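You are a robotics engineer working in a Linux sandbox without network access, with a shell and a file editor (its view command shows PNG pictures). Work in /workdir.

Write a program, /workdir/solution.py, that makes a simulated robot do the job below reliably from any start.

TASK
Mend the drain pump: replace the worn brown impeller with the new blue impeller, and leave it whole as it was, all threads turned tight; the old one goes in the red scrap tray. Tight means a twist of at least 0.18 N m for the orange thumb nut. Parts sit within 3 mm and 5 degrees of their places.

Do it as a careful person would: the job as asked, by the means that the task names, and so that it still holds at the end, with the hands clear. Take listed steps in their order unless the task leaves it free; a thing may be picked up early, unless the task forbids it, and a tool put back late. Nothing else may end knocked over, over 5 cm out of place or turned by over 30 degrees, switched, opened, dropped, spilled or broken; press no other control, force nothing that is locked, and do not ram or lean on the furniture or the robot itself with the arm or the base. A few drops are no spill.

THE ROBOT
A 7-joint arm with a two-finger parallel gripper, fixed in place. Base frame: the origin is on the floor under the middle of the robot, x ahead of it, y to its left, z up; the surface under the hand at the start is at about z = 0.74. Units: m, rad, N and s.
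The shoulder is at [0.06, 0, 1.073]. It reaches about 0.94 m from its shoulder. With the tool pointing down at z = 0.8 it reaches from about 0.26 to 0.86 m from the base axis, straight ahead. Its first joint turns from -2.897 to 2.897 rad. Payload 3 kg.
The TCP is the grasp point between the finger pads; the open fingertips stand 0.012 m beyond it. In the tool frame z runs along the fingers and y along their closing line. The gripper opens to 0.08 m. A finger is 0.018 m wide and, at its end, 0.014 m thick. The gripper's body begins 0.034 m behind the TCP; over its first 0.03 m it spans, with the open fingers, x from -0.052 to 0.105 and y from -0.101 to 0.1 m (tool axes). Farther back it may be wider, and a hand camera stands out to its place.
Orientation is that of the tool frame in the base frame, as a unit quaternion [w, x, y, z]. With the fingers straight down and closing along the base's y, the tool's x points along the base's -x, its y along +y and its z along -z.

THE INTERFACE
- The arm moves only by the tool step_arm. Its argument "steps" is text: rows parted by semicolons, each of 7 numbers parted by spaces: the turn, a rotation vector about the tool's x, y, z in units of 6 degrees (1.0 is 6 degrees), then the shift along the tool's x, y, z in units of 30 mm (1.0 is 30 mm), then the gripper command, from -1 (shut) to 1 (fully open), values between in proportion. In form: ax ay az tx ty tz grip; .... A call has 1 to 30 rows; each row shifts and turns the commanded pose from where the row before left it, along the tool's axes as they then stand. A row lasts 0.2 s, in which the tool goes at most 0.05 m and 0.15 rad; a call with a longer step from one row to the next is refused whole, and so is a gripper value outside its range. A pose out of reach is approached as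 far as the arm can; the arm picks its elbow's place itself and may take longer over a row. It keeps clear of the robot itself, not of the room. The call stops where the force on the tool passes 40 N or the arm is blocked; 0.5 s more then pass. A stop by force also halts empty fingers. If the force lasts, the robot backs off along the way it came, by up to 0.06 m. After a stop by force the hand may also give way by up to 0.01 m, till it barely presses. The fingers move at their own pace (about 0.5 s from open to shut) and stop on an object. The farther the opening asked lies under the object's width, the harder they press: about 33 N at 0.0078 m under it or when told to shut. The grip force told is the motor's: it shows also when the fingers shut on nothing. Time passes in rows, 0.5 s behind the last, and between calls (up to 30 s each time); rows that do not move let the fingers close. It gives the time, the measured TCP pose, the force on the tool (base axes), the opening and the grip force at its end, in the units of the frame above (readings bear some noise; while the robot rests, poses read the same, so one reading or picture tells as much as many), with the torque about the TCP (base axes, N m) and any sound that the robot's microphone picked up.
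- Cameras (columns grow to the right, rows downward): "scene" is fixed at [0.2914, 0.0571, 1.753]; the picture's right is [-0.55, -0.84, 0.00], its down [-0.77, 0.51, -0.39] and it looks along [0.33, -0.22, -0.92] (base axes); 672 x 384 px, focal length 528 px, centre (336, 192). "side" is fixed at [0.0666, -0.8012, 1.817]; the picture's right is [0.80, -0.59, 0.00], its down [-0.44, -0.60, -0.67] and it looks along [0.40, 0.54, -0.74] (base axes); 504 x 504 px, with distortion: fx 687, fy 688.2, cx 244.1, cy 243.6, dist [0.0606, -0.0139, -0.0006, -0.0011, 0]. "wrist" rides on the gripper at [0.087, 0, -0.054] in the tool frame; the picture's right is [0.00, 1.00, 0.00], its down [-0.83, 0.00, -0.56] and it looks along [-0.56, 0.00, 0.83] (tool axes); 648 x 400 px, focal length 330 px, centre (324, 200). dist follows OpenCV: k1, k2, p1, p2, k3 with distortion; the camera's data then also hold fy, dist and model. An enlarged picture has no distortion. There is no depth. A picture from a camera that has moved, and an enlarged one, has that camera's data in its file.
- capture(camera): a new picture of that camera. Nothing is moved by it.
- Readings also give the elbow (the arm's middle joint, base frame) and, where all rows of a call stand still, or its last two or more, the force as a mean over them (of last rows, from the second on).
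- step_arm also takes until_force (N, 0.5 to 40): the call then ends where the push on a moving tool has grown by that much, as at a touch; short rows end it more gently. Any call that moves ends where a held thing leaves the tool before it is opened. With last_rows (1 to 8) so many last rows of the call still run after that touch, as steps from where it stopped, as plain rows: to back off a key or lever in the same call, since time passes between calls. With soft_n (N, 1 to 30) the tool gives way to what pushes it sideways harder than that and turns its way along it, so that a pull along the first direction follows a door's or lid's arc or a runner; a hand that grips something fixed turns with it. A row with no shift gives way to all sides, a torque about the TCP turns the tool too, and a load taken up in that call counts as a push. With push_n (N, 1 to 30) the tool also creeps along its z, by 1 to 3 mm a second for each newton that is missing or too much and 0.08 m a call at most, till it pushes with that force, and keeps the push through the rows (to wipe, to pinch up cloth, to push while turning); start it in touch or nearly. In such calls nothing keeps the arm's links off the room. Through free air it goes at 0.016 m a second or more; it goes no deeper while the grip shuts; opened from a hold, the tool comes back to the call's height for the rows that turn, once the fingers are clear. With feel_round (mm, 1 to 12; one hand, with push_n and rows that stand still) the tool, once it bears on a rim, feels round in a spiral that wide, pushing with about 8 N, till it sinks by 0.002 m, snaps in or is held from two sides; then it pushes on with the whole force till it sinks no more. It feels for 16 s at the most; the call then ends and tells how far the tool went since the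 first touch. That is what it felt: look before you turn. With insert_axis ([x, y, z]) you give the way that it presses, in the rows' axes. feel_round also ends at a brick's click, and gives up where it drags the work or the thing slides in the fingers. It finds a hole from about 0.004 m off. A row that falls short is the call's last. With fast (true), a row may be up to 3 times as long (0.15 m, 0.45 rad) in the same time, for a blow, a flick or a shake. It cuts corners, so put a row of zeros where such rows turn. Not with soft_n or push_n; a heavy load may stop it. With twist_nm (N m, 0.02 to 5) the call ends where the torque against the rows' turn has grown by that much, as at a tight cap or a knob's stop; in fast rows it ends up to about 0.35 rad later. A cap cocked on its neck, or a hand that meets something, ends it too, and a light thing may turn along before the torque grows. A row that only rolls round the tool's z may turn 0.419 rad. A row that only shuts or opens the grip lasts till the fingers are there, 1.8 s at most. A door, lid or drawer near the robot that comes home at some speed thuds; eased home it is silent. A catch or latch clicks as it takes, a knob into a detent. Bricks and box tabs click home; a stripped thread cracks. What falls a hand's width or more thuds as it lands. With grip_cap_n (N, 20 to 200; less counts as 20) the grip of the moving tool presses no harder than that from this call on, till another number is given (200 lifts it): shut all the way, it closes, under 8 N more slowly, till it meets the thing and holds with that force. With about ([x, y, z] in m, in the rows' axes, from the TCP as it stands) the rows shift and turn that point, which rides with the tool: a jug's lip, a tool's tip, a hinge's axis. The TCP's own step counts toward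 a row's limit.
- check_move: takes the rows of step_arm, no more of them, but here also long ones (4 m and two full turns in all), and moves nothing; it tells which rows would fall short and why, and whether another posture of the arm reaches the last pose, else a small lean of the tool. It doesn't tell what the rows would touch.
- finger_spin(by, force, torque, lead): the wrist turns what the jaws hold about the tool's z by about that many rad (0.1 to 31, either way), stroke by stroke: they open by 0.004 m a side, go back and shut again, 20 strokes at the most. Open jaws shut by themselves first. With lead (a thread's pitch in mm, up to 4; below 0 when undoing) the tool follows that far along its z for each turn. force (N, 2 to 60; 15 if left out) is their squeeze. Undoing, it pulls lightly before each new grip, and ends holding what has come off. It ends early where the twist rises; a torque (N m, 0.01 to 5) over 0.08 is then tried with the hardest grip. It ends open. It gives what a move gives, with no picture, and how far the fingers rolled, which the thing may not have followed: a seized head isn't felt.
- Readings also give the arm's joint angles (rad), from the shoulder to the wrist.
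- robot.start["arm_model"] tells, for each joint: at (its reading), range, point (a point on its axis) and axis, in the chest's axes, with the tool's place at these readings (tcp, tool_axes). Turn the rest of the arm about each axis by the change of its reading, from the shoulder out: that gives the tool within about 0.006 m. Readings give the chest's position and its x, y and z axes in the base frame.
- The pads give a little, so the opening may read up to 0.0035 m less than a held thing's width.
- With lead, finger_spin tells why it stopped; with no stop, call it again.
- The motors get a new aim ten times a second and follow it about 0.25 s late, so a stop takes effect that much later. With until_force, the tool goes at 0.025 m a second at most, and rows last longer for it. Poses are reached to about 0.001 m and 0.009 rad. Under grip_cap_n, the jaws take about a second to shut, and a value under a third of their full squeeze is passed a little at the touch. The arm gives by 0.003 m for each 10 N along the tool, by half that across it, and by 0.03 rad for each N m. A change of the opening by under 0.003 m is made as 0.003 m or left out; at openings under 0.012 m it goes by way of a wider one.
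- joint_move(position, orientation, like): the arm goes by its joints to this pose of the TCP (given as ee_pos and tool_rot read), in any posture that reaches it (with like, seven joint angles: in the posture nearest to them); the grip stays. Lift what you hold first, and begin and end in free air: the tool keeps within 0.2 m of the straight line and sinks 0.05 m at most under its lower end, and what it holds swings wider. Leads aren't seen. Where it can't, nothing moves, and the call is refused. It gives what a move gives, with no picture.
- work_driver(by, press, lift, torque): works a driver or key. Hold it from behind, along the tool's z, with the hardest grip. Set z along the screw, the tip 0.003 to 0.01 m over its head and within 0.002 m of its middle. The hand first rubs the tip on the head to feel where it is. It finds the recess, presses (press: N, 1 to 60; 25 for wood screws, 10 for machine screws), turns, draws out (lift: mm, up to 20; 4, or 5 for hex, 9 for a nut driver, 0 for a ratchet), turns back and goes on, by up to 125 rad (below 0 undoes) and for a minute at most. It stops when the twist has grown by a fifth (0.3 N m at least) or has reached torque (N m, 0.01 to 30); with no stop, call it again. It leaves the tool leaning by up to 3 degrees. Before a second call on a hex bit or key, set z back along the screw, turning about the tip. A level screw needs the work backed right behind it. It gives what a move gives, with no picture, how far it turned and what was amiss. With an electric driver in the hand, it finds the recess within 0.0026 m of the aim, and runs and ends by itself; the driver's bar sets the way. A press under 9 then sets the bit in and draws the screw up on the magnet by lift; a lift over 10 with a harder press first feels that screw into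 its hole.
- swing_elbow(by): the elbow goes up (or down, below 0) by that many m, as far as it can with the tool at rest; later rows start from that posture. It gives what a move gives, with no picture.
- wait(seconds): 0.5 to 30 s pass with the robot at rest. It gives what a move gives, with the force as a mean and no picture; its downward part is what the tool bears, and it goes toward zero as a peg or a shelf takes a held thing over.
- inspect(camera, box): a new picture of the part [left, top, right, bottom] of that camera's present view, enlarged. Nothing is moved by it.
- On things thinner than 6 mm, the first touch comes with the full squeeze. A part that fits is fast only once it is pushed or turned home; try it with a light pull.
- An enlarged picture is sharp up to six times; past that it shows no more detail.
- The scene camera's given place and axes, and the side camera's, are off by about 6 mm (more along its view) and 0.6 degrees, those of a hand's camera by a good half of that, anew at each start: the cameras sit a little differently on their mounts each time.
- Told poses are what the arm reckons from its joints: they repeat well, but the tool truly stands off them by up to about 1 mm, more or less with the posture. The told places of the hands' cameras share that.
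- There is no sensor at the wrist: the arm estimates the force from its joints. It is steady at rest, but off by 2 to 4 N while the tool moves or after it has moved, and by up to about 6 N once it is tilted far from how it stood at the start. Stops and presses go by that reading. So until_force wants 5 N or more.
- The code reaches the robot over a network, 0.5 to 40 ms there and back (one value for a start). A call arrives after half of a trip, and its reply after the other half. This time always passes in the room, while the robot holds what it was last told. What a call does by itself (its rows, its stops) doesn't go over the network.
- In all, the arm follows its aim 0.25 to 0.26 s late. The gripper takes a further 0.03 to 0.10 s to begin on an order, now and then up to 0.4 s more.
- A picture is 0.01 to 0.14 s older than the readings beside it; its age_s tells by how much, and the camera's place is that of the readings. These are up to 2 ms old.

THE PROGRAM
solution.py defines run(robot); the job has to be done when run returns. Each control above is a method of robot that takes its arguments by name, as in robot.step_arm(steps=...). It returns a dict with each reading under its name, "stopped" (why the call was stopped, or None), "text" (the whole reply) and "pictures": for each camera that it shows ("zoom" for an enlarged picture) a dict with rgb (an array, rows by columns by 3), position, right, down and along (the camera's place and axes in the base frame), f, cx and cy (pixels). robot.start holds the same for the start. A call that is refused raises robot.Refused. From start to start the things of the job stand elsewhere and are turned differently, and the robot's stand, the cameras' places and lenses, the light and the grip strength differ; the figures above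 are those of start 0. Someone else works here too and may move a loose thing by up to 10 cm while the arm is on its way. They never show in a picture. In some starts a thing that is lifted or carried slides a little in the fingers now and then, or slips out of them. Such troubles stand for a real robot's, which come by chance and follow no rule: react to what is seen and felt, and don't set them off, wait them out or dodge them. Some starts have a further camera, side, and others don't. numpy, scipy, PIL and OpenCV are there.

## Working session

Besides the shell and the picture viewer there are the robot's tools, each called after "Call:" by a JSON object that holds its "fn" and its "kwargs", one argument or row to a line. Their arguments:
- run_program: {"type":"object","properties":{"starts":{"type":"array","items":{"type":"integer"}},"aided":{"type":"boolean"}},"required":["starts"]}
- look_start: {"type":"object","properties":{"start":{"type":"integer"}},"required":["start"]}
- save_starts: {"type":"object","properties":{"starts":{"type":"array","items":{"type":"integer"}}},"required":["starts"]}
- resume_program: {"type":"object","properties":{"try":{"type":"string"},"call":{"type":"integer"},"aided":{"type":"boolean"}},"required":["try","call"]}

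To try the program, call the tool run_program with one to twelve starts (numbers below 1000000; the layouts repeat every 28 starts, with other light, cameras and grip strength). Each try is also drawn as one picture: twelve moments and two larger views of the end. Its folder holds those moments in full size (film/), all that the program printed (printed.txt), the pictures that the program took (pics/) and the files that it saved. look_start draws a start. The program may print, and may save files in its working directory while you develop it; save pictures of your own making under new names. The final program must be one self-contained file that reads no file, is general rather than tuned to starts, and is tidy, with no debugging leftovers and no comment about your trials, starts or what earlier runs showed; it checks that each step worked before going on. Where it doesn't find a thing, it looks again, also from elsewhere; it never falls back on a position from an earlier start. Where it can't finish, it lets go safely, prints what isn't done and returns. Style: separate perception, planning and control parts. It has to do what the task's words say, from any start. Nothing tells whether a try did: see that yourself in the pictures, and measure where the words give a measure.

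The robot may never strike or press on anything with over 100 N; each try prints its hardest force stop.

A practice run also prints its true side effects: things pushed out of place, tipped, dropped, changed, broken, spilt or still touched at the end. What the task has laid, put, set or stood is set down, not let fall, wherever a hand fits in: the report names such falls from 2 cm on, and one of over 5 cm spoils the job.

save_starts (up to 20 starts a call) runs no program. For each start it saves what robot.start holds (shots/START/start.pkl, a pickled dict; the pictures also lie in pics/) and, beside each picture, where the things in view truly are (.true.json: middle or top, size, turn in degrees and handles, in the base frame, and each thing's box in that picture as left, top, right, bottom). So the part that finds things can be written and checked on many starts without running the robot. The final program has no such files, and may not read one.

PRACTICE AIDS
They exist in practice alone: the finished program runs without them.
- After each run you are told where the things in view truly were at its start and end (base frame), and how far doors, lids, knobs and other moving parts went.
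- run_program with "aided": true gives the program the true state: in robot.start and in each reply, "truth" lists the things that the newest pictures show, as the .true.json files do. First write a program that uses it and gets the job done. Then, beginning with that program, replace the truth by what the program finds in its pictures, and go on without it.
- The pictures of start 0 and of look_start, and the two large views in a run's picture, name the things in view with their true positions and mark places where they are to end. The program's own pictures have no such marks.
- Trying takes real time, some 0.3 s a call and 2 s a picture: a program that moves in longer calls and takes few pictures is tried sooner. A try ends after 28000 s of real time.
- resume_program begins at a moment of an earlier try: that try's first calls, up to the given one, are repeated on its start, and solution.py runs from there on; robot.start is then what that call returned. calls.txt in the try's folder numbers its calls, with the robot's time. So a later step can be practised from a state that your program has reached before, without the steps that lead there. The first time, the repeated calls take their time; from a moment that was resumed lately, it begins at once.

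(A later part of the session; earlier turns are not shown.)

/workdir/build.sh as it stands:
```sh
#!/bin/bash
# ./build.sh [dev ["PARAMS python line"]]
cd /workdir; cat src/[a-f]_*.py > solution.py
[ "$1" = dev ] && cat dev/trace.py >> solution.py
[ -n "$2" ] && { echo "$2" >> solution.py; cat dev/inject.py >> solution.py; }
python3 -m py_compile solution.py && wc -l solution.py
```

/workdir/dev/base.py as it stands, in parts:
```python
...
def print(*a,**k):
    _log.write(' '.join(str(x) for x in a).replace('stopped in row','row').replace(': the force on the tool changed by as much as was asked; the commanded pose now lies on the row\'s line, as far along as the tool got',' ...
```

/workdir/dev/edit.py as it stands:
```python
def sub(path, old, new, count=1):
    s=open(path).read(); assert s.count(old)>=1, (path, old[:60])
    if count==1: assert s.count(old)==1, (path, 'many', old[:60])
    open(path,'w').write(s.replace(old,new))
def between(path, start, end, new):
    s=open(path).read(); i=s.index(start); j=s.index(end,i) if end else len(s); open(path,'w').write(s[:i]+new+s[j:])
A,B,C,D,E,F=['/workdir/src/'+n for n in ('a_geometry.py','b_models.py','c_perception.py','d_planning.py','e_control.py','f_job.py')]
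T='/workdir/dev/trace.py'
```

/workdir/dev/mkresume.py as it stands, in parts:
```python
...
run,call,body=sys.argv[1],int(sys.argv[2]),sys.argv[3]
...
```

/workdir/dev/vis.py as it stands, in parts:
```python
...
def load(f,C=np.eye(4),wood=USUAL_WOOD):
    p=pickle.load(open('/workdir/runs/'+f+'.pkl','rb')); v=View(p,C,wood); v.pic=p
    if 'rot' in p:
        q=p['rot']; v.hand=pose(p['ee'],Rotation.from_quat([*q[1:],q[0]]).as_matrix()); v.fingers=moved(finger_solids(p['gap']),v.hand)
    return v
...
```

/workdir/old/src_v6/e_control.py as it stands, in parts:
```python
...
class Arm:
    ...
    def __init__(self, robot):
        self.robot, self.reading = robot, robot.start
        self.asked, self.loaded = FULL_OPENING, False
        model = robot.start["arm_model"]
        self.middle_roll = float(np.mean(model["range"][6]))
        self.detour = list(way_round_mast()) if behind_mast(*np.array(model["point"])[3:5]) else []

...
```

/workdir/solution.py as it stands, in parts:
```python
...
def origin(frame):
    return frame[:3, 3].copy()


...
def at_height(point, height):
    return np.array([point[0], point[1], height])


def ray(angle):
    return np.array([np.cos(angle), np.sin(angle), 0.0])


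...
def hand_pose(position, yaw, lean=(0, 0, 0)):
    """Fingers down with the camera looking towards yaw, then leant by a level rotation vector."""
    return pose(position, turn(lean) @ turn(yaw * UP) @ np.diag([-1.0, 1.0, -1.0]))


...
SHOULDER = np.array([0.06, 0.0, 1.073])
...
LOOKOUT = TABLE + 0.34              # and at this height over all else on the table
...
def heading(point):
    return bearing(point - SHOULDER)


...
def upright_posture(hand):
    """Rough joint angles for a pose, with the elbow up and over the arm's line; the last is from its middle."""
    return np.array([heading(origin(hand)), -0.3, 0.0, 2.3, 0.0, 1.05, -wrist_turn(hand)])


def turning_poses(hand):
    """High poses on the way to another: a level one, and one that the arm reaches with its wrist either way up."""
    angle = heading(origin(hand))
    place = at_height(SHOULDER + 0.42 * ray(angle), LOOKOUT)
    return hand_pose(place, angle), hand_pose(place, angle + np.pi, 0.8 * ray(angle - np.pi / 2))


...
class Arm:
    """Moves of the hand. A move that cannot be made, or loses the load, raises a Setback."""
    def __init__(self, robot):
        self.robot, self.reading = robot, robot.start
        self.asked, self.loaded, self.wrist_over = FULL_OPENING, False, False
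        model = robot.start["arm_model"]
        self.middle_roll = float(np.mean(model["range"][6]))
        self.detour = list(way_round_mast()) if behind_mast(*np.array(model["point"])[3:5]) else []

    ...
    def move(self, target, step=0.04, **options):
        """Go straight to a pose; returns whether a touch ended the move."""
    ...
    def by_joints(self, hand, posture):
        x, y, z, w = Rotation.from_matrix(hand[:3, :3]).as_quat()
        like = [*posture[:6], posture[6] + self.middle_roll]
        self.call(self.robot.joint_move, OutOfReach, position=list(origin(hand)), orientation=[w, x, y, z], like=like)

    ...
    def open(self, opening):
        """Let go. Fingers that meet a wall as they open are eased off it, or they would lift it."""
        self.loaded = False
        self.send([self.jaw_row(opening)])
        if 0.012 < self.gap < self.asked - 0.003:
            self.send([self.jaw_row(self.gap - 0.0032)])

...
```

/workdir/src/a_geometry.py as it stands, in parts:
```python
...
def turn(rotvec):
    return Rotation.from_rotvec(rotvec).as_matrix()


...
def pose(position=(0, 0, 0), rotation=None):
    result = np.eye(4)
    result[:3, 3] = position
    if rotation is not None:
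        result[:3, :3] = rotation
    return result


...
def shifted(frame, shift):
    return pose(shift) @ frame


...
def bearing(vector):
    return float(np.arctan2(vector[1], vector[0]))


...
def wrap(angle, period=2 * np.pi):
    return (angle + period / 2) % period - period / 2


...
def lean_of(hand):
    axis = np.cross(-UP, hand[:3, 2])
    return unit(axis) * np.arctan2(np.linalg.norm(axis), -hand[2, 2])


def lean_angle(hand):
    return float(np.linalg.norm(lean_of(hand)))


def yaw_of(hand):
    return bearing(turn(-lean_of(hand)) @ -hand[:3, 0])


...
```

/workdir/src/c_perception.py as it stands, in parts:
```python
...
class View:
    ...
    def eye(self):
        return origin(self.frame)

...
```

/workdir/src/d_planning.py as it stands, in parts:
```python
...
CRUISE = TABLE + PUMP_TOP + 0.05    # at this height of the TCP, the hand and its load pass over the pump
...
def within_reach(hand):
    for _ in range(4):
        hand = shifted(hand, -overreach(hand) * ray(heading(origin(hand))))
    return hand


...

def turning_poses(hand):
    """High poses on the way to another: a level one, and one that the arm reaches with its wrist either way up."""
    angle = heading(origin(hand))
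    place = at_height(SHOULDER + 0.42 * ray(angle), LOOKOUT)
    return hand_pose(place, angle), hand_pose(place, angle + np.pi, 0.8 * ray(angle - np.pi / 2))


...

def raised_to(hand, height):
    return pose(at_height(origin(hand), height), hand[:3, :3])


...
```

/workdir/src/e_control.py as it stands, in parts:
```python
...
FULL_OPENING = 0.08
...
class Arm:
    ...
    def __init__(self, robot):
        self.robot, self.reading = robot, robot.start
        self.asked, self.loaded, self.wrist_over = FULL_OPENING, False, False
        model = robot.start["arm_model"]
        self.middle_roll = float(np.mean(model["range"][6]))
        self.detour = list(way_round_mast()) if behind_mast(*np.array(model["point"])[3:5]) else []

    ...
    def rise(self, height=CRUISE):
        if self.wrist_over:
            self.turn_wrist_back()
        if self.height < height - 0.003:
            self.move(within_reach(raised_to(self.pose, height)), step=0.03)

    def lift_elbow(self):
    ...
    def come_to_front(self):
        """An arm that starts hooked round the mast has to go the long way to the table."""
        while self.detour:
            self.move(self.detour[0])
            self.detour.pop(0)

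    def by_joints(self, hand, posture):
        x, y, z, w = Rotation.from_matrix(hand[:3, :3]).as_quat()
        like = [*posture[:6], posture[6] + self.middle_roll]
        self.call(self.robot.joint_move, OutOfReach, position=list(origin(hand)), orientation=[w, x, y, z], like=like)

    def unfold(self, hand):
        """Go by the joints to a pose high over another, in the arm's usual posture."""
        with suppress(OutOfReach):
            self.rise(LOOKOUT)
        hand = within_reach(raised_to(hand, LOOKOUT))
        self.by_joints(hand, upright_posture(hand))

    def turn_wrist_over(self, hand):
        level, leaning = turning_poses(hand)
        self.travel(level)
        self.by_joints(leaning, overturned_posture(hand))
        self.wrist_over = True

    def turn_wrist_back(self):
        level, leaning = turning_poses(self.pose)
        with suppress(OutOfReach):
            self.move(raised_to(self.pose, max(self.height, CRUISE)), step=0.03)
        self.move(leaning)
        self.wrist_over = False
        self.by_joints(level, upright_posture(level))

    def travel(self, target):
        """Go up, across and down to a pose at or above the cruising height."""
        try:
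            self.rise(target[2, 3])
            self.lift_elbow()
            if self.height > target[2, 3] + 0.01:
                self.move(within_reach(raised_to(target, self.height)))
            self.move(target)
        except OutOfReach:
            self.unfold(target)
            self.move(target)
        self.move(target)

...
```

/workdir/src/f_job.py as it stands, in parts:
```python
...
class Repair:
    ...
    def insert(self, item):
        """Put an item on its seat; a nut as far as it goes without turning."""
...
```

```bash
cd /workdir; cat dev/trace.py; cat dev/inject.py
```

```text
# ---- development tracing (not part of the final program) ----
import pickle as _pk, time as _tm, traceback as _tb
_log = open('log.txt', 'w'); _S = dict(n=0, t=0.0, truth=[], views=[], depth=0, call=0)
def _p(*a):
    _log.write('%6.1f c%d ' % (_S['t'], _S['call']) + ' '.join(str(x) for x in a) + '\n'); _log.flush()
def _f(F):
    return '[%.1f %.1f %.1f y%.1f t%.1f]' % (*(origin(F) * 1000), np.degrees(bearing(F[:3, 0])), np.degrees(tilt_of(F)))
class _Robot:
    def __init__(s, r): s.r = r; s.start = r.start; s.Refused = r.Refused
    def __getattr__(s, name):
        def call(**k):
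            out = getattr(s.r, name)(**k); _S['call'] += 1; _S['t'] = out.get('t', _S['t'])
            if _S['call'] > _S.get('most', 1300) or _S.get('lost', 0) > 2: raise RuntimeError('practice budget used up')
            if name in ('step_arm', 'swing_elbow', 'wait', 'joint_move'):
                snd = [l for l in out['text'].split('\n') if 'heard' in l.lower() or 'short' in l]
                aside = np.cross(ray(heading(np.array(out['ee_pos']))), np.subtract(out['elbow'], SHOULDER))[2]
                _p('    arm', k['steps'].count(';') + 1 if 'steps' in k else name, {a: b for a, b in k.items() if a not in ('steps', 'position', 'orientation', 'like')} or '', out['ee_pos'], 'F', out['ft_force'], 'Mz', out['moment'][2], 'gap', out['finger_gap'], out['grip_force'], 'q567', out['joint angles'][4:], 'el %.2f' % aside, 'STOP ' + out['stopped'][:70] if out['stopped'] else '', *snd)
            if k.get('feel_round'): _p('FEEL', out['stopped'], '|', out['text'][:400].replace('\n', ' / '))
            if out.get('truth'): _S['truth'] = out['truth']
            return out
        return call
_look = Eyes.look
def _look2(self, *a):
    v = _look(self, *a); v.n = _S['call']; w = _S['job'].work
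    _S['views'].append(dict(n=v.n, told=v.told, frame=v.frame, f=v.focal, centre=v.centre, wood=v.wood, hand=self.arm.pose, gap=self.arm.gap, truth=_S['truth'], fits=[], pump=w.pump, tray=w.tray, items=[(i.part.name, i.seat, i.fitted, i.frame, i.grip if i is w.held else None, i.height) for i in w.items]))
    cv2.imwrite('v%d.jpg' % v.n, v.rgb[:, :, ::-1].astype(np.uint8), [cv2.IMWRITE_JPEG_QUALITY, 97, cv2.IMWRITE_JPEG_SAMPLING_FACTOR, cv2.IMWRITE_JPEG_SAMPLING_FACTOR_444])
    _p('   look', v.n, 'f%.0f' % v.focal); return v
Eyes.look = _look2
def _wrapfit(name):
    g = globals()[name]
    def h(view, model, *a, **k):
        t = _tm.process_time(); r = g(view, model, *a, **k)
        if isinstance(r, np.ndarray): _p('   ', name, _f(r), '%.1fs' % (_tm.process_time() - t)); return r
        what = model.name if isinstance(model, Part) else len(model)
        _p('   ', name, what, 'none' if r is None else '%s e%.2f c%.2f' % (_f(r.frame), r.edges, r.colour), '%.1fs' % (_tm.process_time() - t))
        if r is not None and _S['views']: _S['views'][-1]['fits'].append((name, what, r.frame))
        return r
    globals()[name] = h
for _n in ('spot_pump', 'track', 'on_support', 'on_seat', 'in_any_pose'):
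    if _n in globals(): _wrapfit(_n)
def _truth(item):
    key = {'thumb nut': 'nut', 'cover': 'cover', 'seal ring': 'seal', 'worn impeller': 'brown', 'new impeller': 'blue imp', 'pump': 'pump body'}[item]
    return [(t['centre'], t['yaw'], t['tilt']) for t in _S['truth'] if key in t['name'] and 'centre' in t]
def _wrapsee(name):
    g = globals()[name]
    def h(work, view, *a):
        before = a[0].frame if name == 'see_between_fingers' else None
        r = g(work, view, *a); item = a[0] if a else work.held
        if name == 'see_anywhere': pass
        if name == 'see_load':
            G = item.grip; _p('   LOAD', item.name, r, np.round(apply(G, item.part.grip * UP) * 1000, 2), 'tilt', np.round(np.degrees(G[:2, 2]), 1), _truth(item.name) if item.part is not NUT else '')
        if name == 'see_pump': _p('   PUMP', r, _f(work.pump), _truth('pump'))
        if name == 'see_seated': _p('   SEAT', item.name, r, round(item.height * 1000, 2), _truth(item.name))
        if name == 'see_between_fingers':
            f = judge([view], item.part.solids, item.frame, work.surroundings(item)); _p('   BETWEEN', item.name, r, np.round((origin(item.frame) - origin(before)) * 1000, 2), 'e%.2f c%.2f' % (f.edges, f.colour))
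        return r
    globals()[name] = h
for _n in ('see_load', 'see_pump', 'see_seated', 'see_between_fingers'): _wrapsee(_n)
def _wrapjob(name):
    g = getattr(Repair, name)
    def h(self, *a, **k):
        _S['job'] = self; w = self.work; item = next((x for x in a if isinstance(x, Item)), w.held)
        if name != 'locate' or not (item.fitted or item.frame is not None): _p('>', name, item.name if item else '')
        try: r = g(self, *a, **k)
        except Setback as e:
            if not hasattr(e, 'said'): e.said = 1; _S['lost'] = _S.get('lost', 0) + ('not found' in str(e)); _p('!! SETBACK in', name, e, _truth(item.name) if item else '')
            raise
        if name == 'lift' and not r: _p('!! HOLDS FAST', item.name)
        if name == 'holds_twist': _p('TWIST', r)
        if name == 'examine': _p('EXAMINE', item.name, r, _f(item.frame) if r else '', _truth(item.name))
        if name == 'survey':
            C = self.eyes.correction; _p('CAL', np.round(origin(C) * 1000, 2), np.round(np.degrees(rotvec_of(C[:3, :3])), 2), 'wood', np.round(self.eyes.wood, 2), 'pump', _f(w.pump), 'tray', None if w.tray is None else _f(w.tray), 'spare', None if w.spare.frame is None else _f(w.spare.frame))
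            cv2.imwrite('bench.png', self.bench.bare.reshape(self.bench.shape)[::-1, ::-1].astype(np.uint8) * 255)
        return r
    setattr(Repair, name, h)
for _n in 'pick_up survey find_pump locate examine search_afield hold_straight find_tray reach_fitted reach_loose lift unscrew set_down park scrap insert fit screw_on nip_up tighten holds_twist check_scrap back_off withdraw'.split(): _wrapjob(_n)
_run = run
def run(robot):
    try: _run(_Robot(robot))
    except Exception:
        _p('!! CRASH', _tb.format_exc()); raise
    finally:
        _pk.dump(_S['views'], open('views.pkl', 'wb')); _p('END cpu %.0f' % _tm.process_time())

_clearest = Bench.clearest
def _clearest2(self, ways, opening, *a):
    t = _tm.process_time(); h = _clearest(self, ways, opening, *a)
    _p('   PLAN', round(opening, 3), None if h is None else ('at', np.round(origin(h), 4), 'lean %.0f bend %.2f wrist %.1f cost %.0f' % (np.degrees(lean_angle(h)), wrist_bend(h), wrist_turn(h), next(c for c, x in ways if x is h))), '%.1fs' % (_tm.process_time() - t)); return h
Bench.clearest = _clearest2

# ---- practice only: made-up slips over the pump and aiming errors ----
_I = dict(rng=None, at=None, left=3)
_lift = Repair.lift
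def _lift2(self, item):
    rng = _I['rng']; _I['at'] = None; was = item.fitted
    if not _lift(self, item): return False
    chance = {'thumb nut': DROP_NUT, 'cover': DROP_COVER, 'seal ring': DROP_RING}.get(item.name, DROP_IMP)
    if _I['left'] and not getattr(item, 'dropped', 0) and rng.random() < chance:
        _I['at'] = (was, origin(self.work.seat(item)), rng.uniform(0.005, 0.09), item)
    return True
Repair.lift = _lift2
_step = Arm.step
def _step2(self, rows, **o):
    if self.loaded and _I['at'] and not o:
        away, seat, d, item = _I['at']; P = self.pose
        for i, row in enumerate(rows):
            Q = P @ pose(row[3:6] * 0.03, turn(row[:3] * np.radians(6)))
            a, b = flat_distance(origin(P), seat), flat_distance(origin(Q), seat); P = Q
            if item is _S['job'].work.held and P[2, 3] > 0.9 and abs(a - b) > 0.004 and (a <= d + 0.02 < b if away else a > d + 0.04 >= b):
                _I['at'] = None; _I['left'] -= 1; item.dropped = 1; _p('!! INJECT drop', item.name, 'away' if away else 'towards', round(d, 3))
                rows = [r.copy() for r in rows[:i + 3]]
                for r in rows[i:]: r[6] = min(1, 2 * (item.part.width + 0.02) / 0.08 - 1)
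                last = self.row(); rows += [np.r_[last[:6], rows[-1][6]], last, last]
                break
    return _step(self, rows, **o)
Arm.step = _step2
_aim = Repair.aim
def _aim2(self, item, yaw, height):
    h = _aim(self, item, yaw, height); rng = _I['rng']
    if height < item.part.entry + 0.005 and rng.random() < AIM_ERROR:
        e = rng.uniform(0.0012, 0.0025) * ray(rng.uniform(0, 6.28)); _p('!! INJECT aim', item.name, np.round(e * 1000, 1)); _I['err'] = e; return shifted(h, e)
    return h
Repair.aim = _aim2
_lower = Arm.lower
def _lower2(self, hand, *a, **k):
    e = _I.pop('err', None); return _lower(self, hand if e is None else shifted(hand, e), *a, **k)
Arm.lower = _lower2
_check = Repair.check_scrap
def _check2(self, item):
    if RECHECK and not _I.get('done'):
        _I['done'] = 1
        for nut in self.work.nuts[:2]:
            yaw = self.reach_nut(nut); _p('RECHECK'); self.holds_twist(yaw); self.arm.send(self.arm.roll_back(yaw)); self.arm.rise()
    _check(self, item)
Repair.check_scrap = _check2
_run2 = run
def run(robot):
    _I['rng'] = np.random.default_rng(int(abs(robot.start['pictures']['scene']['position'][0]) * 1e7) + SEED); _run2(robot)
```

```bash
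cd /workdir; sed -n 40,70p runs/037*/log.txt | cut -c1-220; sed -n 650,675p runs/037*/calls.txt | cut -c1-200; grep -n "joint_move" runs/034*/log.txt runs/035*/log.txt runs/036*/log.txt | cut -c1-220
```

```text
1038.2 c31    look 31 f1031
1038.2 c31     track 3 [107.1 492.5 751.4 y-1.1 t3.5] e0.97 c0.73 0.0s
1038.2 c31    PLAN 0.041 ('at', array([0.1055, 0.4881, 0.7679]), 'lean 38 bend -0.72 wrist 1.9 cost -211') 0.4s
1040.9 c32     arm 6  [0.1088, 0.4931, 1.0797] F [0.3, -0.5, -0.1] Mz -0.07 gap 0.0199 0.0 q567 [0.058, 1.072, -2.726] el 0.01 
1045.4 c33     arm 20  [0.0989, 0.4181, 1.0799] F [0.7, 0.1, -0.4] Mz -0.12 gap 0.0199 0.1 q567 [0.274, 1.108, -0.227] el 0.08 
1046.2 c34     arm 1  [0.0989, 0.4172, 1.0796] F [0.9, 0.0, -0.3] Mz -0.06 gap 0.0199 0.2 q567 [0.271, 1.11, -0.22] el 0.08 
1050.8 c35     arm joint_move  [0.0989, 0.4185, 1.0795] F [-2.6, 0.5, -1.9] Mz -0.21 gap 0.0199 0.1 q567 [-2.477, -0.297, -0.766] el 0.02 
1052.5 c36     arm 6  [0.1059, 0.4877, 0.9751] F [-2.0, 2.7, -0.7] Mz -0.23 gap 0.0199 0.0 q567 [-2.271, -0.309, -0.302] el 0.13 
1053.4 c37     arm 1  [0.1061, 0.4876, 0.9754] F [-1.1, 0.7, -1.1] Mz -0.12 gap 0.041 0.1 q567 [-2.271, -0.309, -0.304] el 0.13 
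1054.9 c38     arm 4  [0.0925, 0.4623, 0.8653] F [-1.2, 1.0, -1.9] Mz -0.11 gap 0.041 0.1 q567 [-2.426, 0.101, -0.176] el 0.06 
1058.4 c39     arm 15 {'until_force': 8} [0.0918, 0.4616, 0.8052] F [-0.8, 1.9, -0.3] Mz -0.08 gap 0.041 0.1 q567 [-2.623, 0.192, 0.108] el 0.08 
1061.4 c40     arm 12 {'until_force': 8} [0.1048, 0.4881, 0.768] F [-1.8, -0.2, -1.4] Mz -0.11 gap 0.041 0.1 q567 [-2.712, 0.213, 0.215] el 0.08 
1061.4 c41    look 41 f330
1061.4 c41     track 3 [107.2 492.4 751.4 y-1.6 t3.5] e0.93 c0.85 0.1s
1061.4 c41     track 3 [106.6 491.9 749.9 y-1.7 t3.5] e0.98 c0.91 0.0s
1062.7 c42     arm 3  [0.1054, 0.4875, 0.7666] F [-1.6, 1.2, -0.9] Mz -0.13 gap 0.041 0.1 q567 [-2.677, 0.216, 0.202] el 0.09 
1063.9 c43     arm 3  [0.1051, 0.4883, 0.7663] F [-1.2, 1.0, -0.8] Mz -0.06 gap 0.041 0.0 q567 [-2.709, 0.216, 0.22] el 0.09 
1065.0 c44     arm 3  [0.1053, 0.487, 0.7667] F [-1.6, 1.3, -2.2] Mz -0.18 gap 0.041 0.1 q567 [-2.683, 0.208, 0.204] el 0.09 
1066.2 c45     arm 3  [0.1047, 0.488, 0.7662] F [0.0, 2.9, -1.5] Mz -0.07 gap 0.041 0.1 q567 [-2.693, 0.223, 0.211] el 0.09 
1066.2 c45 > lift thumb nut
1067.1 c46     arm 1 {'grip_cap_n': 200} [0.1047, 0.488, 0.7662] F [0.0, 2.8, -1.6] Mz -0.04 gap 0.0241 43.7 q567 [-2.693, 0.223, 0.211] el 0.09 
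1068.6 c47     arm 5 {'until_force': 7} [0.1047, 0.4885, 0.7746] F [-0.9, 0.9, -1.6] Mz -0.08 gap 0.0241 44.6 q567 [-2.686, 0.208, 0.197] el 0.09 
1069.4 c48     arm 1  [0.1047, 0.4874, 0.7936] F [-1.4, 1.0, -1.9] Mz -0.18 gap 0.0241 44.6 q567 [-2.663, 0.176, 0.157] el 0.08 
1070.9 c49     arm 5  [0.1046, 0.4874, 0.9161] F [-1.8, 0.0, -2.3] Mz -0.24 gap 0.0241 43.8 q567 [-2.409, -0.098, -0.168] el 0.10 
1072.9 c50     arm 6  [0.0982, 0.4175, 1.079] F [-0.6, 1.4, -2.9] Mz -0.1 gap 0.0241 44.0 q567 [-2.705, -0.284, -0.501] el 0.02 
1072.9 c50 !! SETBACK in hold_straight the robot refused a call: it found no way there; nothing moved [([0.17, 0.598, 0.84], 86.0, 0), ([0.08, 0.59, 0.84], 161.0, 0), ([0.099, 0.424, 1.072], -110.0, 8)]
1072.9 c50 > back_off thumb nut
1072.9 c50 > hold_straight thumb nut
1072.9 c51    look 51 f330
1072.9 c51    LOAD thumb nut True [ 4.18 -0.83  0.99] tilt [34.1 -1.3] 
1072.9 c51 > park thumb nut
650 1038.2 s capture
651 1038.6 s inspect
652 1040.9 s step_arm
653 1045.4 s step_arm
654 1046.2 s step_arm
655 1050.8 s joint_move
656 1052.5 s step_arm
657 1053.4 s step_arm
658 1054.9 s step_arm
659 1058.4 s step_arm
660 1061.4 s step_arm
661 1061.4 s capture
662 1062.7 s step_arm
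663 1063.9 s step_arm
664 1065.0 s step_arm
665 1066.2 s step_arm
666 1067.1 s step_arm
667 1068.6 s step_arm
668 1069.4 s step_arm
669 1070.9 s step_arm
670 1072.9 s step_arm
671 1072.9 s capture
672 1073.0 s capture
673 1075.1 s step_arm
674 1075.8 s step_arm
675 1076.6 s step_arm
runs/035_start66/log.txt:46:1051.4 c35     arm joint_move {'position': [np.float64(0.09855877348725552), np.float64(0.4182262796467464), np.float64(1.08)], 'orientation': [np.float64(-0.2624161598307157), np.float64(0.68
runs/035_start66/log.txt:62:1070.8 c45     arm joint_move {'position': [np.float64(0.04550849798006018), np.float64(0.48755212133253734), np.float64(1.08)], 'orientation': [np.float64(0.0), np.float64(-0.0377770096456872
runs/035_start66/log.txt:92:1105.0 c66     arm joint_move {'position': [np.float64(0.09915090465722479), np.float64(0.4181712647522793), np.float64(1.08)], 'orientation': [np.float64(-0.26221239955682585), np.float64(0.6grep: runs/034*/log.txt: No such file or directory
grep: runs/036*/log.txt: No such file or directory
```

```bash
cd /workdir; cat src/[a-f]_*.py > solution.py; cat >> solution.py <<'EOF'

def run(robot):
    model=%s
EOF
python3 - <<'EOF'
import pickle
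st=pickle.load(open('/workdir/shots/10/start.pkl','rb'))
s=open('/workdir/solution.py').read().replace('model=%s','model=%r'%st['arm_model'])
s+='''
    robot.start={**robot.start,'arm_model':model}
    arm=Arm(robot); arm.detour=[]; arm.asked=0.0; print(arm.reading['joint angles'], arm.middle_roll)
    level,leaning=turning_poses(arm.pose); a=heading(origin(level))
    def attempt(name,hand,like):
        try: arm.by_joints(hand,like); print('OK',name,arm.reading['joint angles'],arm.gap); return True
        except Setback as e: print('no',name,e); return False
    for name,h in [('level',level)]+[('r%.2f z%.2f y%.1f'%(r,z,y),hand_pose(at_height(SHOULDER+r*ray(a),z),a+y)) for z in (1.08,1.15,1.22) for r in (0.42,0.5,0.35) for y in (0,0.8,1.6,-0.8)]:
        if attempt(name,h,upright_posture(h)): break
'''
open('/workdir/solution.py','w').write(s)
EOF
python3 -m py_compile solution.py
```

```text
(no output)
```

Call:
{"fn": "resume_program", "kwargs": {
  "try": "037_start66",
  "call": 670,
  "aided": true
}}

```text
start 66: the program ran to its end; ended at 1074 s after 37 calls; force stops 0; side effects: dp nut2 is still touched; picture: runs/038_start66/film.png
truly, at the start (base frame, m): pump body middle [0.127, 0.568, 0.79], turned -55.0 degrees; blue impeller middle [-0.164, 0.653, 0.761], turned -6.0 degrees; seal ring middle [0.127, 0.568, 0.819], turned -55.0 degrees; pump cover middle [0.138, 0.576, 0.846], turned -55.0 degrees; orange thumb nut middle [0.17, 0.598, 0.84], turned -55.0 degrees; orange thumb nut middle [0.08, 0.59, 0.84], turned -55.0 degrees; orange thumb nut middle [0.132, 0.516, 0.84], turned -55.0 degrees; worn brown impeller middle [0.127, 0.568, 0.815], turned -55.0 degrees; scrap top [0.438, 0.685, 0.744], turned -21.0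 degrees; spares tray middle [-0.164, 0.653, 0.748], turned -6.0 degrees
truly, at the end (base frame, m): pump body middle [0.128, 0.568, 0.79], turned -55.0 degrees; blue impeller middle [0.128, 0.569, 0.815], turned 16.0 degrees; seal ring middle [0.128, 0.569, 0.819], turned -56.0 degrees; pump cover middle [0.139, 0.576, 0.846], turned -55.0 degrees; orange thumb nut middle [0.17, 0.598, 0.84], turned 86.0 degrees; orange thumb nut middle [0.08, 0.59, 0.84], turned 161.0 degrees; orange thumb nut middle [0.098, 0.425, 1.073], turned -110.0 degrees; worn brown impeller middle [0.423, 0.673, 0.761], turned -150.0 degrees; scrap top [0.438, 0.685, 0.744], turned -21.0 degrees
d
no r0.50 z1.08 y1.6 the robot refused a call: it found no way there; nothing moved
no r0.50 z1.08 y-0.8 the robot refused a call: it found no way there; nothing moved
no r0.35 z1.08 y0.0 the robot refused a call: it found no way there; nothing moved
no r0.35 z1.08 y0.8 the robot refused a call: it found no way there; nothing moved
no r0.35 z1.08 y1.6 the robot refused a call: it found no way there; nothing moved
no r0.35 z1.08 y-0.8 the robot refused a call: it found no way there; nothing moved
no r0.42 z1.15 y0.0 the robot refused a call: it found no way there; nothing moved
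no r0.42 z1.15 y0.8 the robot refused a call: it found no way there; nothing moved
no r0.42 z1.15 y1.6 the robot refused a call: it found no way there; nothing moved
no r0.42 z1.15 y-0.8 the robot refused a call: it found no way there; nothing moved
no r0.50 z1.15 y0.0 the robot refused a call: it found no way there; nothing moved
no r0.50 z1.15 y0.8 the robot refused a call: it found no way there; nothing moved
no r0.50 z1.15 y1.6 the robot refused a call: it found no way there; nothing moved
no r0.50 z1.15 y-0.8 the robot refused a call: it found no way there; nothing moved
no r0.35 z1.15 y0.0 the robot refused a call: it found no way there; nothing moved
no r0.35 z1.15 y0.8 the robot refused a call: it found no way there; nothing moved
no r0.35 z1.15 y1.6 the robot refused a call: it found no way there; nothing moved
no r0.35 z1.15 y-0.8 the robot refused a call: it found no way there; nothing moved
no r0.42 z1.22 y0.0 the robot refused a call: it found no way there; nothing moved
no r0.42 z1.22 y0.8 the robot refused a call: it found no way there; nothing moved
no r0.42 z1.22 y1.6 the robot refused a call: it found no way there; nothing moved
no r0.42 z1.22 y-0.8 the robot refused a call: it found no way there; nothing moved
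no r0.50 z1.22 y0.0 the robot refused a call: it found no way there; nothing moved
no r0.50 z1.22 y0.8 the robot refused a call: it found no way there; nothing moved
no r0.50 z1.22 y1.6 the robot refused a call: it found no way there; nothing moved
no r0.50 z1.22 y-0.8 the robot refused a call: it found no way there; nothing moved
no r0.35 z1.22 y0.0 the robot refused a call: it found no way there; nothing moved
no r0.35 z1.22 y0.8 the robot refused a call: it found no way there; nothing moved
no r0.35 z1.22 y1.6 the robot refused a call: it found no way there; nothing moved
no r0.35 z1.22 y-0.8 the robot refused a call: it found no way there; nothing moved
```

```bash
cd /workdir; head -3 runs/038_start66/printed.txt | cut -c1-200; cat > /tmp/fk.py <<'EOF'
exec(open('/workdir/dev/vis.py').read())
st=pickle.load(open('shots/10/start.pkl','rb')); m=st['arm_model']
print({k:np.round(v,3).tolist() for k,v in m.items() if k in('range','at')})
def fk(q):
    T=np.eye(4)
    for a,p,ax,qq in zip(m['at'],m['point'],m['axis'],q):
        p=np.array(p); R=turn((qq-a)*np.array(ax)); T=T@pose(p-R@p,R)
    F=T@pose(m['tcp'],np.array(m['tool_axes']).T)
    return shifted(F,np.array([0,0,1.073]))
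import sys
q=np.array(eval(open('runs/038_start66/printed.txt').read().split(']')[0]+']'))
print(q, np.round(origin(fk(q)),3))
a=heading(origin(fk(q)))
q1=np.array([a,-0.3,0,2.3,0,1.05,-0.22])
for s in np.linspace(0,1,9):
    F=fk(q+(q1-q)*s); l=lean_of(F)
    print(np.round(q+(q1-q)*s,2),np.round(origin(F),3),'yaw %.2f'%wrap(yaw_of(F)-a),'lean %.2f dir %.2f'%(lean_angle(F),wrap(bearing(F[:3,2])-a)))
EOF
python3 /tmp/fk.py; grep -n "def lean_of" -A12 src/a_geometry.py; grep -n "def hand_pose" -A8 src/a_geometry.py
```

```text
[1.272, -0.403, 0.068, 2.487, -2.705, -0.284, -0.501] -0.7854000000000001
no level the robot refused a call: it found no way there; nothing moved
no r0.42 z1.08 y0.0 the robot refused a call: it found no way there; nothing moved
{'at': [0.67, -0.36, 0.996, 2.191, 0.328, 1.174, 1.504], 'range': [[-2.862, 2.862], [-1.728, 1.728], [-2.862, 2.862], [0.105, 3.037], [-2.862, 2.862], [-0.576, 3.124], [-3.648, 2.077]]}
[ 1.27 -0.4   0.07  2.49 -2.71 -0.28 -0.5 ] [0.1  0.42 1.08]
[ 1.27 -0.4   0.07  2.49 -2.7  -0.28 -0.5 ] [0.1  0.42 1.08] yaw 3.14 lean 0.80 dir -0.00
[ 1.3  -0.39  0.06  2.46 -2.37 -0.12 -0.47] [0.08 0.47 1.12] yaw 2.77 lean 0.98 dir -0.04
[ 1.32 -0.38  0.05  2.44 -2.03  0.05 -0.43] [0.09 0.51 1.16] yaw 2.34 lean 1.10 dir -0.17
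[ 1.35 -0.36  0.04  2.42 -1.69  0.22 -0.4 ] [0.12 0.54 1.19] yaw 1.87 lean 1.13 dir -0.33
[ 1.38 -0.35  0.03  2.39 -1.35  0.38 -0.36] [0.14 0.54 1.2 ] yaw 1.42 lean 1.06 dir -0.51
[ 1.4  -0.34  0.03  2.37 -1.01  0.55 -0.33] [0.17 0.54 1.19] yaw 1.02 lean 0.90 dir -0.66
[ 1.43 -0.33  0.02  2.35 -0.68  0.72 -0.29] [0.17 0.52 1.16] yaw 0.68 lean 0.66 dir -0.77
[ 1.45 -0.31  0.01  2.32 -0.34  0.88 -0.26] [0.15 0.5  1.14] yaw 0.42 lean 0.38 dir -0.79
[ 1.48 -0.3   0.    2.3   0.    1.05 -0.22] [0.1  0.47 1.12] yaw 0.22 lean 0.09 dir 0.00
112:def lean_of(hand):
113-    axis = np.cross(-UP, hand[:3, 2])
114-    return unit(axis) * np.arctan2(np.linalg.norm(axis), -hand[2, 2])
115-
116-
117-def lean_angle(hand):
118-    return float(np.linalg.norm(lean_of(hand)))
119-
120-
121-def yaw_of(hand):
122-    return bearing(turn(-lean_of(hand)) @ -hand[:3, 0])
123-
124-
107:def hand_pose(position, yaw, lean=(0, 0, 0)):
108-    """Fingers down with the camera looking towards yaw, then leant by a level rotation vector."""
109-    return pose(position, turn(lean) @ turn(yaw * UP) @ np.diag([-1.0, 1.0, -1.0]))
110-
111-
112-def lean_of(hand):
113-    axis = np.cross(-UP, hand[:3, 2])
114-    return unit(axis) * np.arctan2(np.linalg.norm(axis), -hand[2, 2])
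115-
```

```bash
cd /workdir; cat src/[a-f]_*.py > solution.py; python3 - <<'EOF'
import pickle
st=pickle.load(open('/workdir/shots/10/start.pkl','rb'))
s=open('/workdir/solution.py').read()
s+='''
def run(robot):
    robot.start={**robot.start,'arm_model':%r}
    arm=Arm(robot); arm.detour=[]; arm.asked=0.0
    a=heading(origin(arm.pose))
    def way(side):
        place=at_height(SHOULDER+0.45*ray(a),LOOKOUT+0.04)
        return [hand_pose(place,a-side*y,l*ray(a+side*d-np.pi/2)) for y,l,d in ((0,0,0),(0.7,0.7,0.8),(1.6,1.05,0.5),(2.4,1.05,0.2),(3.1,0.8,0))]
    def go(name,hs):
        for h in hs:
            try: arm.move(h)
            except Setback as e: print('!!',e)
            print(name,np.round(arm.reading['joint angles'],2),arm.gap)
    go('back',way(-1)[::-1]); go('over+',way(1)[1:]); go('back+',way(1)[-2::-1]); go('over-',way(-1)[1:]); go('back-',way(-1)[-2::-1])
'''%st['arm_model']
open('/workdir/solution.py','w').write(s)
EOF
python3 -m py_compile solution.py
```

```text
(no output)
```

Call:
{"fn": "resume_program", "kwargs": {
  "try": "037_start66",
  "call": 670,
  "aided": true
}}

```text
start 66: the program ran to its end; ended at 1123 s after 22 calls; force stops 0; side effects: none; picture: runs/039_start66/film.png
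truly, at the start (base frame, m): pump body middle [0.127, 0.568, 0.79], turned -55.0 degrees; blue impeller middle [-0.164, 0.653, 0.761], turned -6.0 degrees; seal ring middle [0.127, 0.568, 0.819], turned -55.0 degrees; pump cover middle [0.138, 0.576, 0.846], turned -55.0 degrees; orange thumb nut middle [0.17, 0.598, 0.84], turned -55.0 degrees; orange thumb nut middle [0.08, 0.59, 0.84], turned -55.0 degrees; orange thumb nut middle [0.132, 0.516, 0.84], turned -55.0 degrees; worn brown impeller middle [0.127, 0.568, 0.815], turned -55.0 degrees; scrap top [0.438, 0.685, 0.744], turned -21.0 degrees; spares tray middle [-0.164, 0.653, 0.748], turned -6.0 degrees
truly, at the end (base frame, m): pump body middle [0.128, 0.568, 0.79], turned -55.0 degrees; seal ring middle [0.128, 0.569, 0.819], turned -56.0 degrees; pump cover middle [0.139, 0.576, 0.846], turned -55.0 degrees; orange thumb nut middle [0.17, 0.598, 0.84], turned 86.0 degrees; orange thumb nut middle [0.08, 0.59, 0.84], turned 161.0 degrees; orange thumb nut middle [-0.003, 0.715, 0.75], turned -26.0 degrees; worn brown impeller middle [0.423, 0.673, 0.761], turned -150.0 degrees; scrap top [0.438, 0.685, 0.744], turned -21.0 degrees
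back [ 1.01 -0.36  0.28  2.34 -2.55 -0.41 -0.59] 0.0241
back [ 1.11 -0.53  0.22  2.58 -2.26 -0.04 -0.24] 0.0241
back [ 1.26 -0.6   0.2   2.73 -1.49  0.33 -0.28] 0.0241
back [ 1.43 -0.53  0.17  2.61 -0.72  0.72 -0.12] 0.0241
back [ 1.48 -0.33 -0.    2.3   0.    1.18  0.  ] 0.0241
over+ [ 1.57 -0.53 -0.21  2.61  0.7   0.71  0.12] 0.0239
over+ [ 1.74 -0.61 -0.24  2.74  1.45  0.3   0.31] 0.0239
over+ [ 1.68 -0.53 -0.04  2.63  2.08  0.02  0.49] 0.0239
over+ [ 2.21 -0.41 -0.44  2.4   2.26 -0.46  0.88] 0.0239
back+ [ 1.62 -0.53  0.01  2.64  2.07  0.04  0.51] 0.0239
back+ [ 1.73 -0.61 -0.23  2.74  1.48  0.3   0.3 ] 0.0239
back+ [ 1.58 -0.53 -0.21  2.62  0.69  0.71  0.13] 0.0239
back+ [ 1.47 -0.33  0.    2.3  -0.    1.18 -0.  ] 0.0239
over- [ 1.41 -0.52  0.19  2.61 -0.7   0.72 -0.13] 0.0239
over- [ 1.25 -0.6   0.21  2.74 -1.48  0.33 -0.29] 0.0239
over- [ 1.3  -0.53  0.02  2.64 -2.07  0.03 -0.5 ] 0.0239
over- [ 0.71 -0.42  0.47  2.4  -2.24 -0.48 -0.91] 0.0239
back- [ 1.35 -0.53 -0.02  2.65 -2.03  0.06 -0.56] 0.0239
back- [ 1.3  -0.59  0.17  2.73 -1.5   0.34 -0.28] 0.0
back- [ 1.43 -0.52  0.17  2.61 -0.72  0.72 -0.11] 0.0
back- [ 1.51 -0.33 -0.03  2.3  -0.02  1.17  0.01] 0.0
```

```bash
cd /workdir; cp -r src old/src_v7; python3 - <<'EOF'
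exec(open('/workdir/dev/edit.py').read())
s=open(D).read()
i=s.index('def turning_poses(hand):'); j=s.index('def raised_to(hand, height):')
s=s[:i]+'''def way_to_wrist_over(hand):
    """High poses, the first of them level, that roll the hand round the forearm to the side that it is to lean to."""
    angle = heading(origin(hand))
    side = 1 if wrap(bearing(hand[:3, 2]) - angle) > 0 else -1
    place = at_height(SHOULDER + 0.45 * ray(angle), LOOKOUT + 0.04)
    for yaw, lean, aside in ((0, 0, 0), (0.7, 0.7, 0.8), (1.6, 1.05, 0.5), (2.4, 1.05, 0.2)):
        yield hand_pose(place, angle - side * yaw, lean * ray(angle + side * aside - np.pi / 2))


'''+s[j:]
open(D,'w').write(s)
s=open(E).read()
s=s.replace("        self.asked, self.loaded, self.wrist_over = FULL_OPENING, False, False\n","        self.asked, self.loaded = FULL_OPENING, False\n")
s=s.replace('''        if self.wrist_over:
            self.turn_wrist_back()
        if self.height < height - 0.003:
            self.move(within_reach(raised_to(self.pose, height)), step=0.03)
''','''        if self.detour:
            with suppress(OutOfReach):
                self.move(raised_to(self.pose, max(self.height, CRUISE)), step=0.03)
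            self.come_to_front()
        if self.height < height - 0.003:
            self.move(within_reach(raised_to(self.pose, height)), step=0.03)
''')
s=s.replace('''        """An arm that starts hooked round the mast has to go the long way to the table."""''','''        """An arm that is hooked round the mast, or has its wrist turned over, has to go the long way."""''')
i=s.index('    def by_joints(self, hand, posture):'); j=s.index('    def travel(self, target):')
s=s[:i]+'''    def unfold(self, hand):
        """Go by the joints to a pose high over another, in the arm's usual posture."""
        with suppress(OutOfReach):
            self.rise(LOOKOUT)
        hand = within_reach(raised_to(hand, LOOKOUT))
        x, y, z, w = Rotation.from_matrix(hand[:3, :3]).as_quat()
        like = list(upright_posture(hand) + self.middle_roll * np.eye(7)[6])
        self.call(self.robot.joint_move, OutOfReach, position=list(origin(hand)), orientation=[w, x, y, z], like=like)

    def turn_wrist_over(self, hand):
        way = list(way_to_wrist_over(hand))
        self.travel(way[0])
        for waypoint in way:
            self.detour.insert(0, waypoint)
            self.move(waypoint)

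'''+s[j:]
open(E,'w').write(s)
EOF
grep -n "wrist_over\|by_joints\|turning_poses\|overturned" src/*.py dev/*.py dev/*.txt; python3 dev/mkresume.py 032_start66 620 "$(cat dev/near.txt)"
```

```text
src/c_perception.py:381:    overturned = turned(fit.frame, np.pi * fit.frame[:3, 0], apply(fit.frame, part.waist * UP))
src/c_perception.py:382:    fit = max(fit, fit_from(overturned), key=merit)
src/d_planning.py:45:def needs_wrist_over(hand):
src/d_planning.py:51:    if needs_wrist_over(hand):
src/d_planning.py:87:def way_to_wrist_over(hand):
src/d_planning.py:286:            cost += 150 * sum(gap_between(hand, bad) < 0.012 for bad in self.shunned) + 300 * needs_wrist_over(hand)
src/e_control.py:167:    def turn_wrist_over(self, hand):
src/e_control.py:168:        way = list(way_to_wrist_over(hand))
src/e_control.py:191:        if needs_wrist_over(hand):
src/e_control.py:192:            self.turn_wrist_over(hand)
dev/near.txt:2:g['grips_of']=lambda *a:[(c-400*needs_wrist_over(h),h) for c,h in go(*a)]
2180 solution.py
```

Call:
{"fn": "resume_program", "kwargs": {
  "try": "032_start66",
  "call": 620,
  "aided": true
}}

```text
start 66: the program ran to its end; ended at 1332 s after 207 calls; force stops 0; side effects: none; picture: runs/040_start66/film.png
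truly, at the start (base frame, m): pump body middle [0.127, 0.568, 0.79], turned -55.0 degrees; blue impeller middle [-0.164, 0.653, 0.761], turned -6.0 degrees; seal ring middle [0.127, 0.568, 0.819], turned -55.0 degrees; pump cover middle [0.138, 0.576, 0.846], turned -55.0 degrees; orange thumb nut middle [0.17, 0.598, 0.84], turned -55.0 degrees; orange thumb nut middle [0.08, 0.59, 0.84], turned -55.0 degrees; orange thumb nut middle [0.132, 0.516, 0.84], turned -55.0 degrees; worn brown impeller middle [0.127, 0.568, 0.815], turned -55.0 degrees; scrap top [0.438, 0.685, 0.744], turned -21.0 degrees; spares tray middle [-0.164, 0.653, 0.748], turned -6.0 degrees
truly, at the end (base frame, m): pump body middle [0.128, 0.568, 0.79], turned -55.0 degrees; blue impeller middle [0.128, 0.569, 0.815], turned 16.0 degrees; seal ring middle [0.128, 0.569, 0.819], turned -56.0 degrees; pump cover middle [0.139, 0.576, 0.846], turned -55.0 degrees; orange thumb nut middle [0.17, 0.598, 0.84], turned 86.0 degrees; orange thumb nut middle [0.08, 0.59, 0.84], turned 161.0 degrees; orange thumb nut middle [0.153, 0.501, 0.757], turned 4.0 degrees; worn brown impeller middle [0.423, 0.673, 0.761], turned -150.0 degrees; scrap top [0.438, 0.685, 0.744], turned -21.0 degrees; red scrap tray middle [0.438, 0.685, 0.754], turned -21.0 degrees
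None
there is no way to take the thumb nut
```

```bash
cd /workdir; grep -v "^ *[0-9.]* c[0-9]*     arm\|look \|track\|on_support" runs/040_start66/log.txt | cut -c1-200 | head -90; grep -c STOP runs/040_start66/log.txt
```

```text
1016.4 c14 > hold_straight thumb nut
1016.4 c14 > locate thumb nut
1016.4 c14 > examine thumb nut
1028.9 c26     in_any_pose thumb nut [108.7 492.4 751.6 y-0.3 t2.9] e0.80 c0.58 5.5s
1028.9 c26 EXAMINE thumb nut True [108.7 492.4 751.6 y-0.3 t2.9] [([0.17, 0.598, 0.84], 86.0, 0), ([0.08, 0.59, 0.84], 161.0, 0), ([0.108, 0.492, 0.757], -133.0, 0)]
1028.9 c26 > pick_up thumb nut
1028.9 c26 > reach_loose thumb nut
1028.9 c26    PLAN 0.041 ('at', array([0.1068, 0.488 , 0.7681]), 'lean 38 bend -0.73 wrist 1.9 cost -210') 0.4s
1038.6 c30    PUMP True [126.9 567.8 740.0 y-55.2 t0.0] [([0.128, 0.568, 0.79], -55.0, 0)]
1038.6 c31    PLAN 0.041 ('at', array([0.1059, 0.4889, 0.7685]), 'lean 32 bend -0.57 wrist -1.2 cost -213') 0.3s
1069.4 c44 !! SETBACK in reach_loose the thumb nut is not between the fingers [([0.17, 0.598, 0.84], 86.0, 0), ([0.08, 0.59, 0.84], 161.0, 0), ([0.108, 0.492, 0.757], -133.0, 0)]
1069.4 c44 > back_off 
1084.8 c50 > hold_straight thumb nut
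1084.8 c50 > locate thumb nut
1084.8 c50 > examine thumb nut
1100.8 c64     in_any_pose thumb nut [106.8 491.8 751.3 y0.4 t6.4] e0.79 c0.59 5.2s
1100.8 c64 EXAMINE thumb nut True [106.8 491.8 751.3 y0.4 t6.4] [([0.17, 0.598, 0.84], 86.0, 0), ([0.08, 0.59, 0.84], 161.0, 0), ([0.108, 0.492, 0.757], -133.0, 0)]
1100.8 c64 > pick_up thumb nut
1100.8 c64 > reach_loose thumb nut
1100.8 c64    PLAN 0.041 ('at', array([0.106 , 0.4861, 0.7709]), 'lean 34 bend -0.65 wrist 1.9 cost -178') 0.4s
1110.3 c68    PUMP True [126.7 568.2 740.0 y-54.8 t0.0] [([0.128, 0.568, 0.79], -55.0, 0)]
1110.3 c69    PLAN 0.041 ('at', array([0.1052, 0.4866, 0.7709]), 'lean 34 bend -0.65 wrist 1.9 cost -178') 0.4s
1142.3 c86 > lift thumb nut
1156.5 c95    LOAD thumb nut True [ 4.01 -1.16  3.75] tilt [33.7 -0.7] 
1156.5 c95 > park thumb nut
1156.5 c95 > set_down thumb nut
1156.5 c96    LOAD thumb nut True [ 4.   -1.35  3.71] tilt [33.7 -0.8] 
1156.5 c96    PLAN 0.033 ('at', array([0.2569, 0.4415, 0.7592]), 'lean 34 bend 0.97 wrist -1.4 cost 12') 0.1s
1162.0 c100    LOAD thumb nut True [ 4.   -1.37  5.01] tilt [33.7 -0.8] 
1170.3 c106 > pick_up thumb nut
1170.3 c106 > reach_loose thumb nut
1170.3 c106    PLAN 0.041 ('at', array([0.2529, 0.4384, 0.758 ]), 'lean 0 bend 0.25 wrist -0.4 cost 0') 0.3s
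1176.0 c110    PLAN 0.041 ('at', array([0.2525, 0.4398, 0.758 ]), 'lean 0 bend 0.25 wrist -0.4 cost 0') 0.3s
1187.0 c119 > lift thumb nut
1192.0 c124    LOAD thumb nut True [-0.42 -0.87 -0.76] tilt [-0.1 -0.5] 
1194.8 c127 !! DROP
1196.7 c129 > hold_straight thumb nut
1196.7 c129 > locate thumb nut
1196.7 c129 > examine thumb nut
1212.5 c142     in_any_pose thumb nut [154.7 502.7 751.8 y0.9 t11.2] e0.61 c0.69 5.3s
1212.5 c142 EXAMINE thumb nut True [154.7 502.7 751.8 y0.9 t11.2] [([0.17, 0.598, 0.84], 86.0, 0), ([0.08, 0.59, 0.84], 161.0, 0), ([0.153, 0.501, 0.757], 4.0, 0)]
1212.5 c142 > pick_up thumb nut
1212.5 c142 > reach_loose thumb nut
1212.5 c142    PLAN 0.041 None 0.5s
1212.5 c142    PLAN 0.033 None 0.5s
1212.5 c142 !! SETBACK in reach_loose there is no way to take the thumb nut [([0.17, 0.598, 0.84], 86.0, 0), ([0.08, 0.59, 0.84], 161.0, 0), ([0.153, 0.501, 0.757], 4.0, 0)]
1212.5 c142 > back_off 
1219.8 c143 > hold_straight thumb nut
1219.8 c143 > locate thumb nut
1219.8 c143 > examine thumb nut
1238.7 c156     in_any_pose thumb nut [154.0 500.8 751.4 y0.4 t2.7] e0.63 c0.62 5.1s
1238.7 c156 EXAMINE thumb nut True [154.0 500.8 751.4 y0.4 t2.7] [([0.17, 0.598, 0.84], 86.0, 0), ([0.08, 0.59, 0.84], 161.0, 0), ([0.153, 0.501, 0.757], 4.0, 0)]
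1238.7 c156 > pick_up thumb nut
1238.7 c156 > reach_loose thumb nut
1238.7 c156    PLAN 0.041 None 0.5s
1238.7 c156    PLAN 0.033 None 0.5s
1238.7 c156 !! SETBACK in reach_loose there is no way to take the thumb nut [([0.17, 0.598, 0.84], 86.0, 0), ([0.08, 0.59, 0.84], 161.0, 0), ([0.153, 0.501, 0.757], 4.0, 0)]
1238.7 c156 > back_off 
1245.8 c157 > hold_straight thumb nut
1245.8 c157 > locate thumb nut
1245.8 c157 > examine thumb nut
1264.4 c170     in_any_pose thumb nut [154.4 503.2 751.6 y-2.0 t12.6] e0.59 c0.69 5.3s
1264.4 c170 EXAMINE thumb nut True [154.4 503.2 751.6 y-2.0 t12.6] [([0.17, 0.598, 0.84], 86.0, 0), ([0.08, 0.59, 0.84], 161.0, 0), ([0.153, 0.501, 0.757], 4.0, 0)]
1264.4 c170 > pick_up thumb nut
1264.4 c170 > reach_loose thumb nut
1264.4 c170    PLAN 0.041 None 0.6s
1264.4 c170    PLAN 0.033 None 0.5s
1264.4 c170 !! SETBACK in reach_loose there is no way to take the thumb nut [([0.17, 0.598, 0.84], 86.0, 0), ([0.08, 0.59, 0.84], 161.0, 0), ([0.153, 0.501, 0.757], 4.0, 0)]
1264.4 c170 > back_off 
1271.9 c171 > hold_straight thumb nut
1271.9 c171 > locate thumb nut
1271.9 c171 > examine thumb nut
1290.8 c184     in_any_pose thumb nut none 5.2s
1290.8 c184 EXAMINE thumb nut False  [([0.17, 0.598, 0.84], 86.0, 0), ([0.08, 0.59, 0.84], 161.0, 0), ([0.153, 0.501, 0.757], 4.0, 0)]
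1302.9 c188    PUMP True [127.5 569.7 740.0 y-55.0 t0.0] [([0.128, 0.568, 0.79], -55.0, 0)]
1302.9 c188     on_seat thumb nut [132.1 517.9 832.2 y-55.0 t0.1] e0.50 c0.03 0.1s
1302.9 c188    SEAT thumb nut False 5.75 [([0.17, 0.598, 0.84], 86.0, 0), ([0.08, 0.59, 0.84], 161.0, 0), ([0.153, 0.501, 0.757], 4.0, 0)]
1302.9 c188 > search_afield thumb nut
1308.4 c192 > examine thumb nut
1323.5 c205     in_any_pose thumb nut [154.6 503.3 752.2 y3.1 t13.8] e0.62 c0.72 5.2s
1323.5 c205 EXAMINE thumb nut True [154.6 503.3 752.2 y3.1 t13.8] [([0.17, 0.598, 0.84], 86.0, 0), ([0.08, 0.59, 0.84], 161.0, 0), ([0.153, 0.501, 0.757], 4.0, 0)]
1323.5 c205 > pick_up thumb nut
1323.5 c205 > reach_loose thumb nut
1323.5 c205    PLAN 0.041 None 0.5s
1323.5 c205    PLAN 0.033 None 0.5s
1323.5 c205 !! SETBACK in reach_loose there is no way to take the thumb nut [([0.17, 0.598, 0.84], 86.0, 0), ([0.08, 0.59, 0.84], 161.0, 0), ([0.153, 0.501, 0.757], 4.0, 0)]
1323.5 c205 > withdraw 
1323.5 c205 > back_off 
1330.8 c206 > back_off 
1331.5 c207 END cpu 49
1
```

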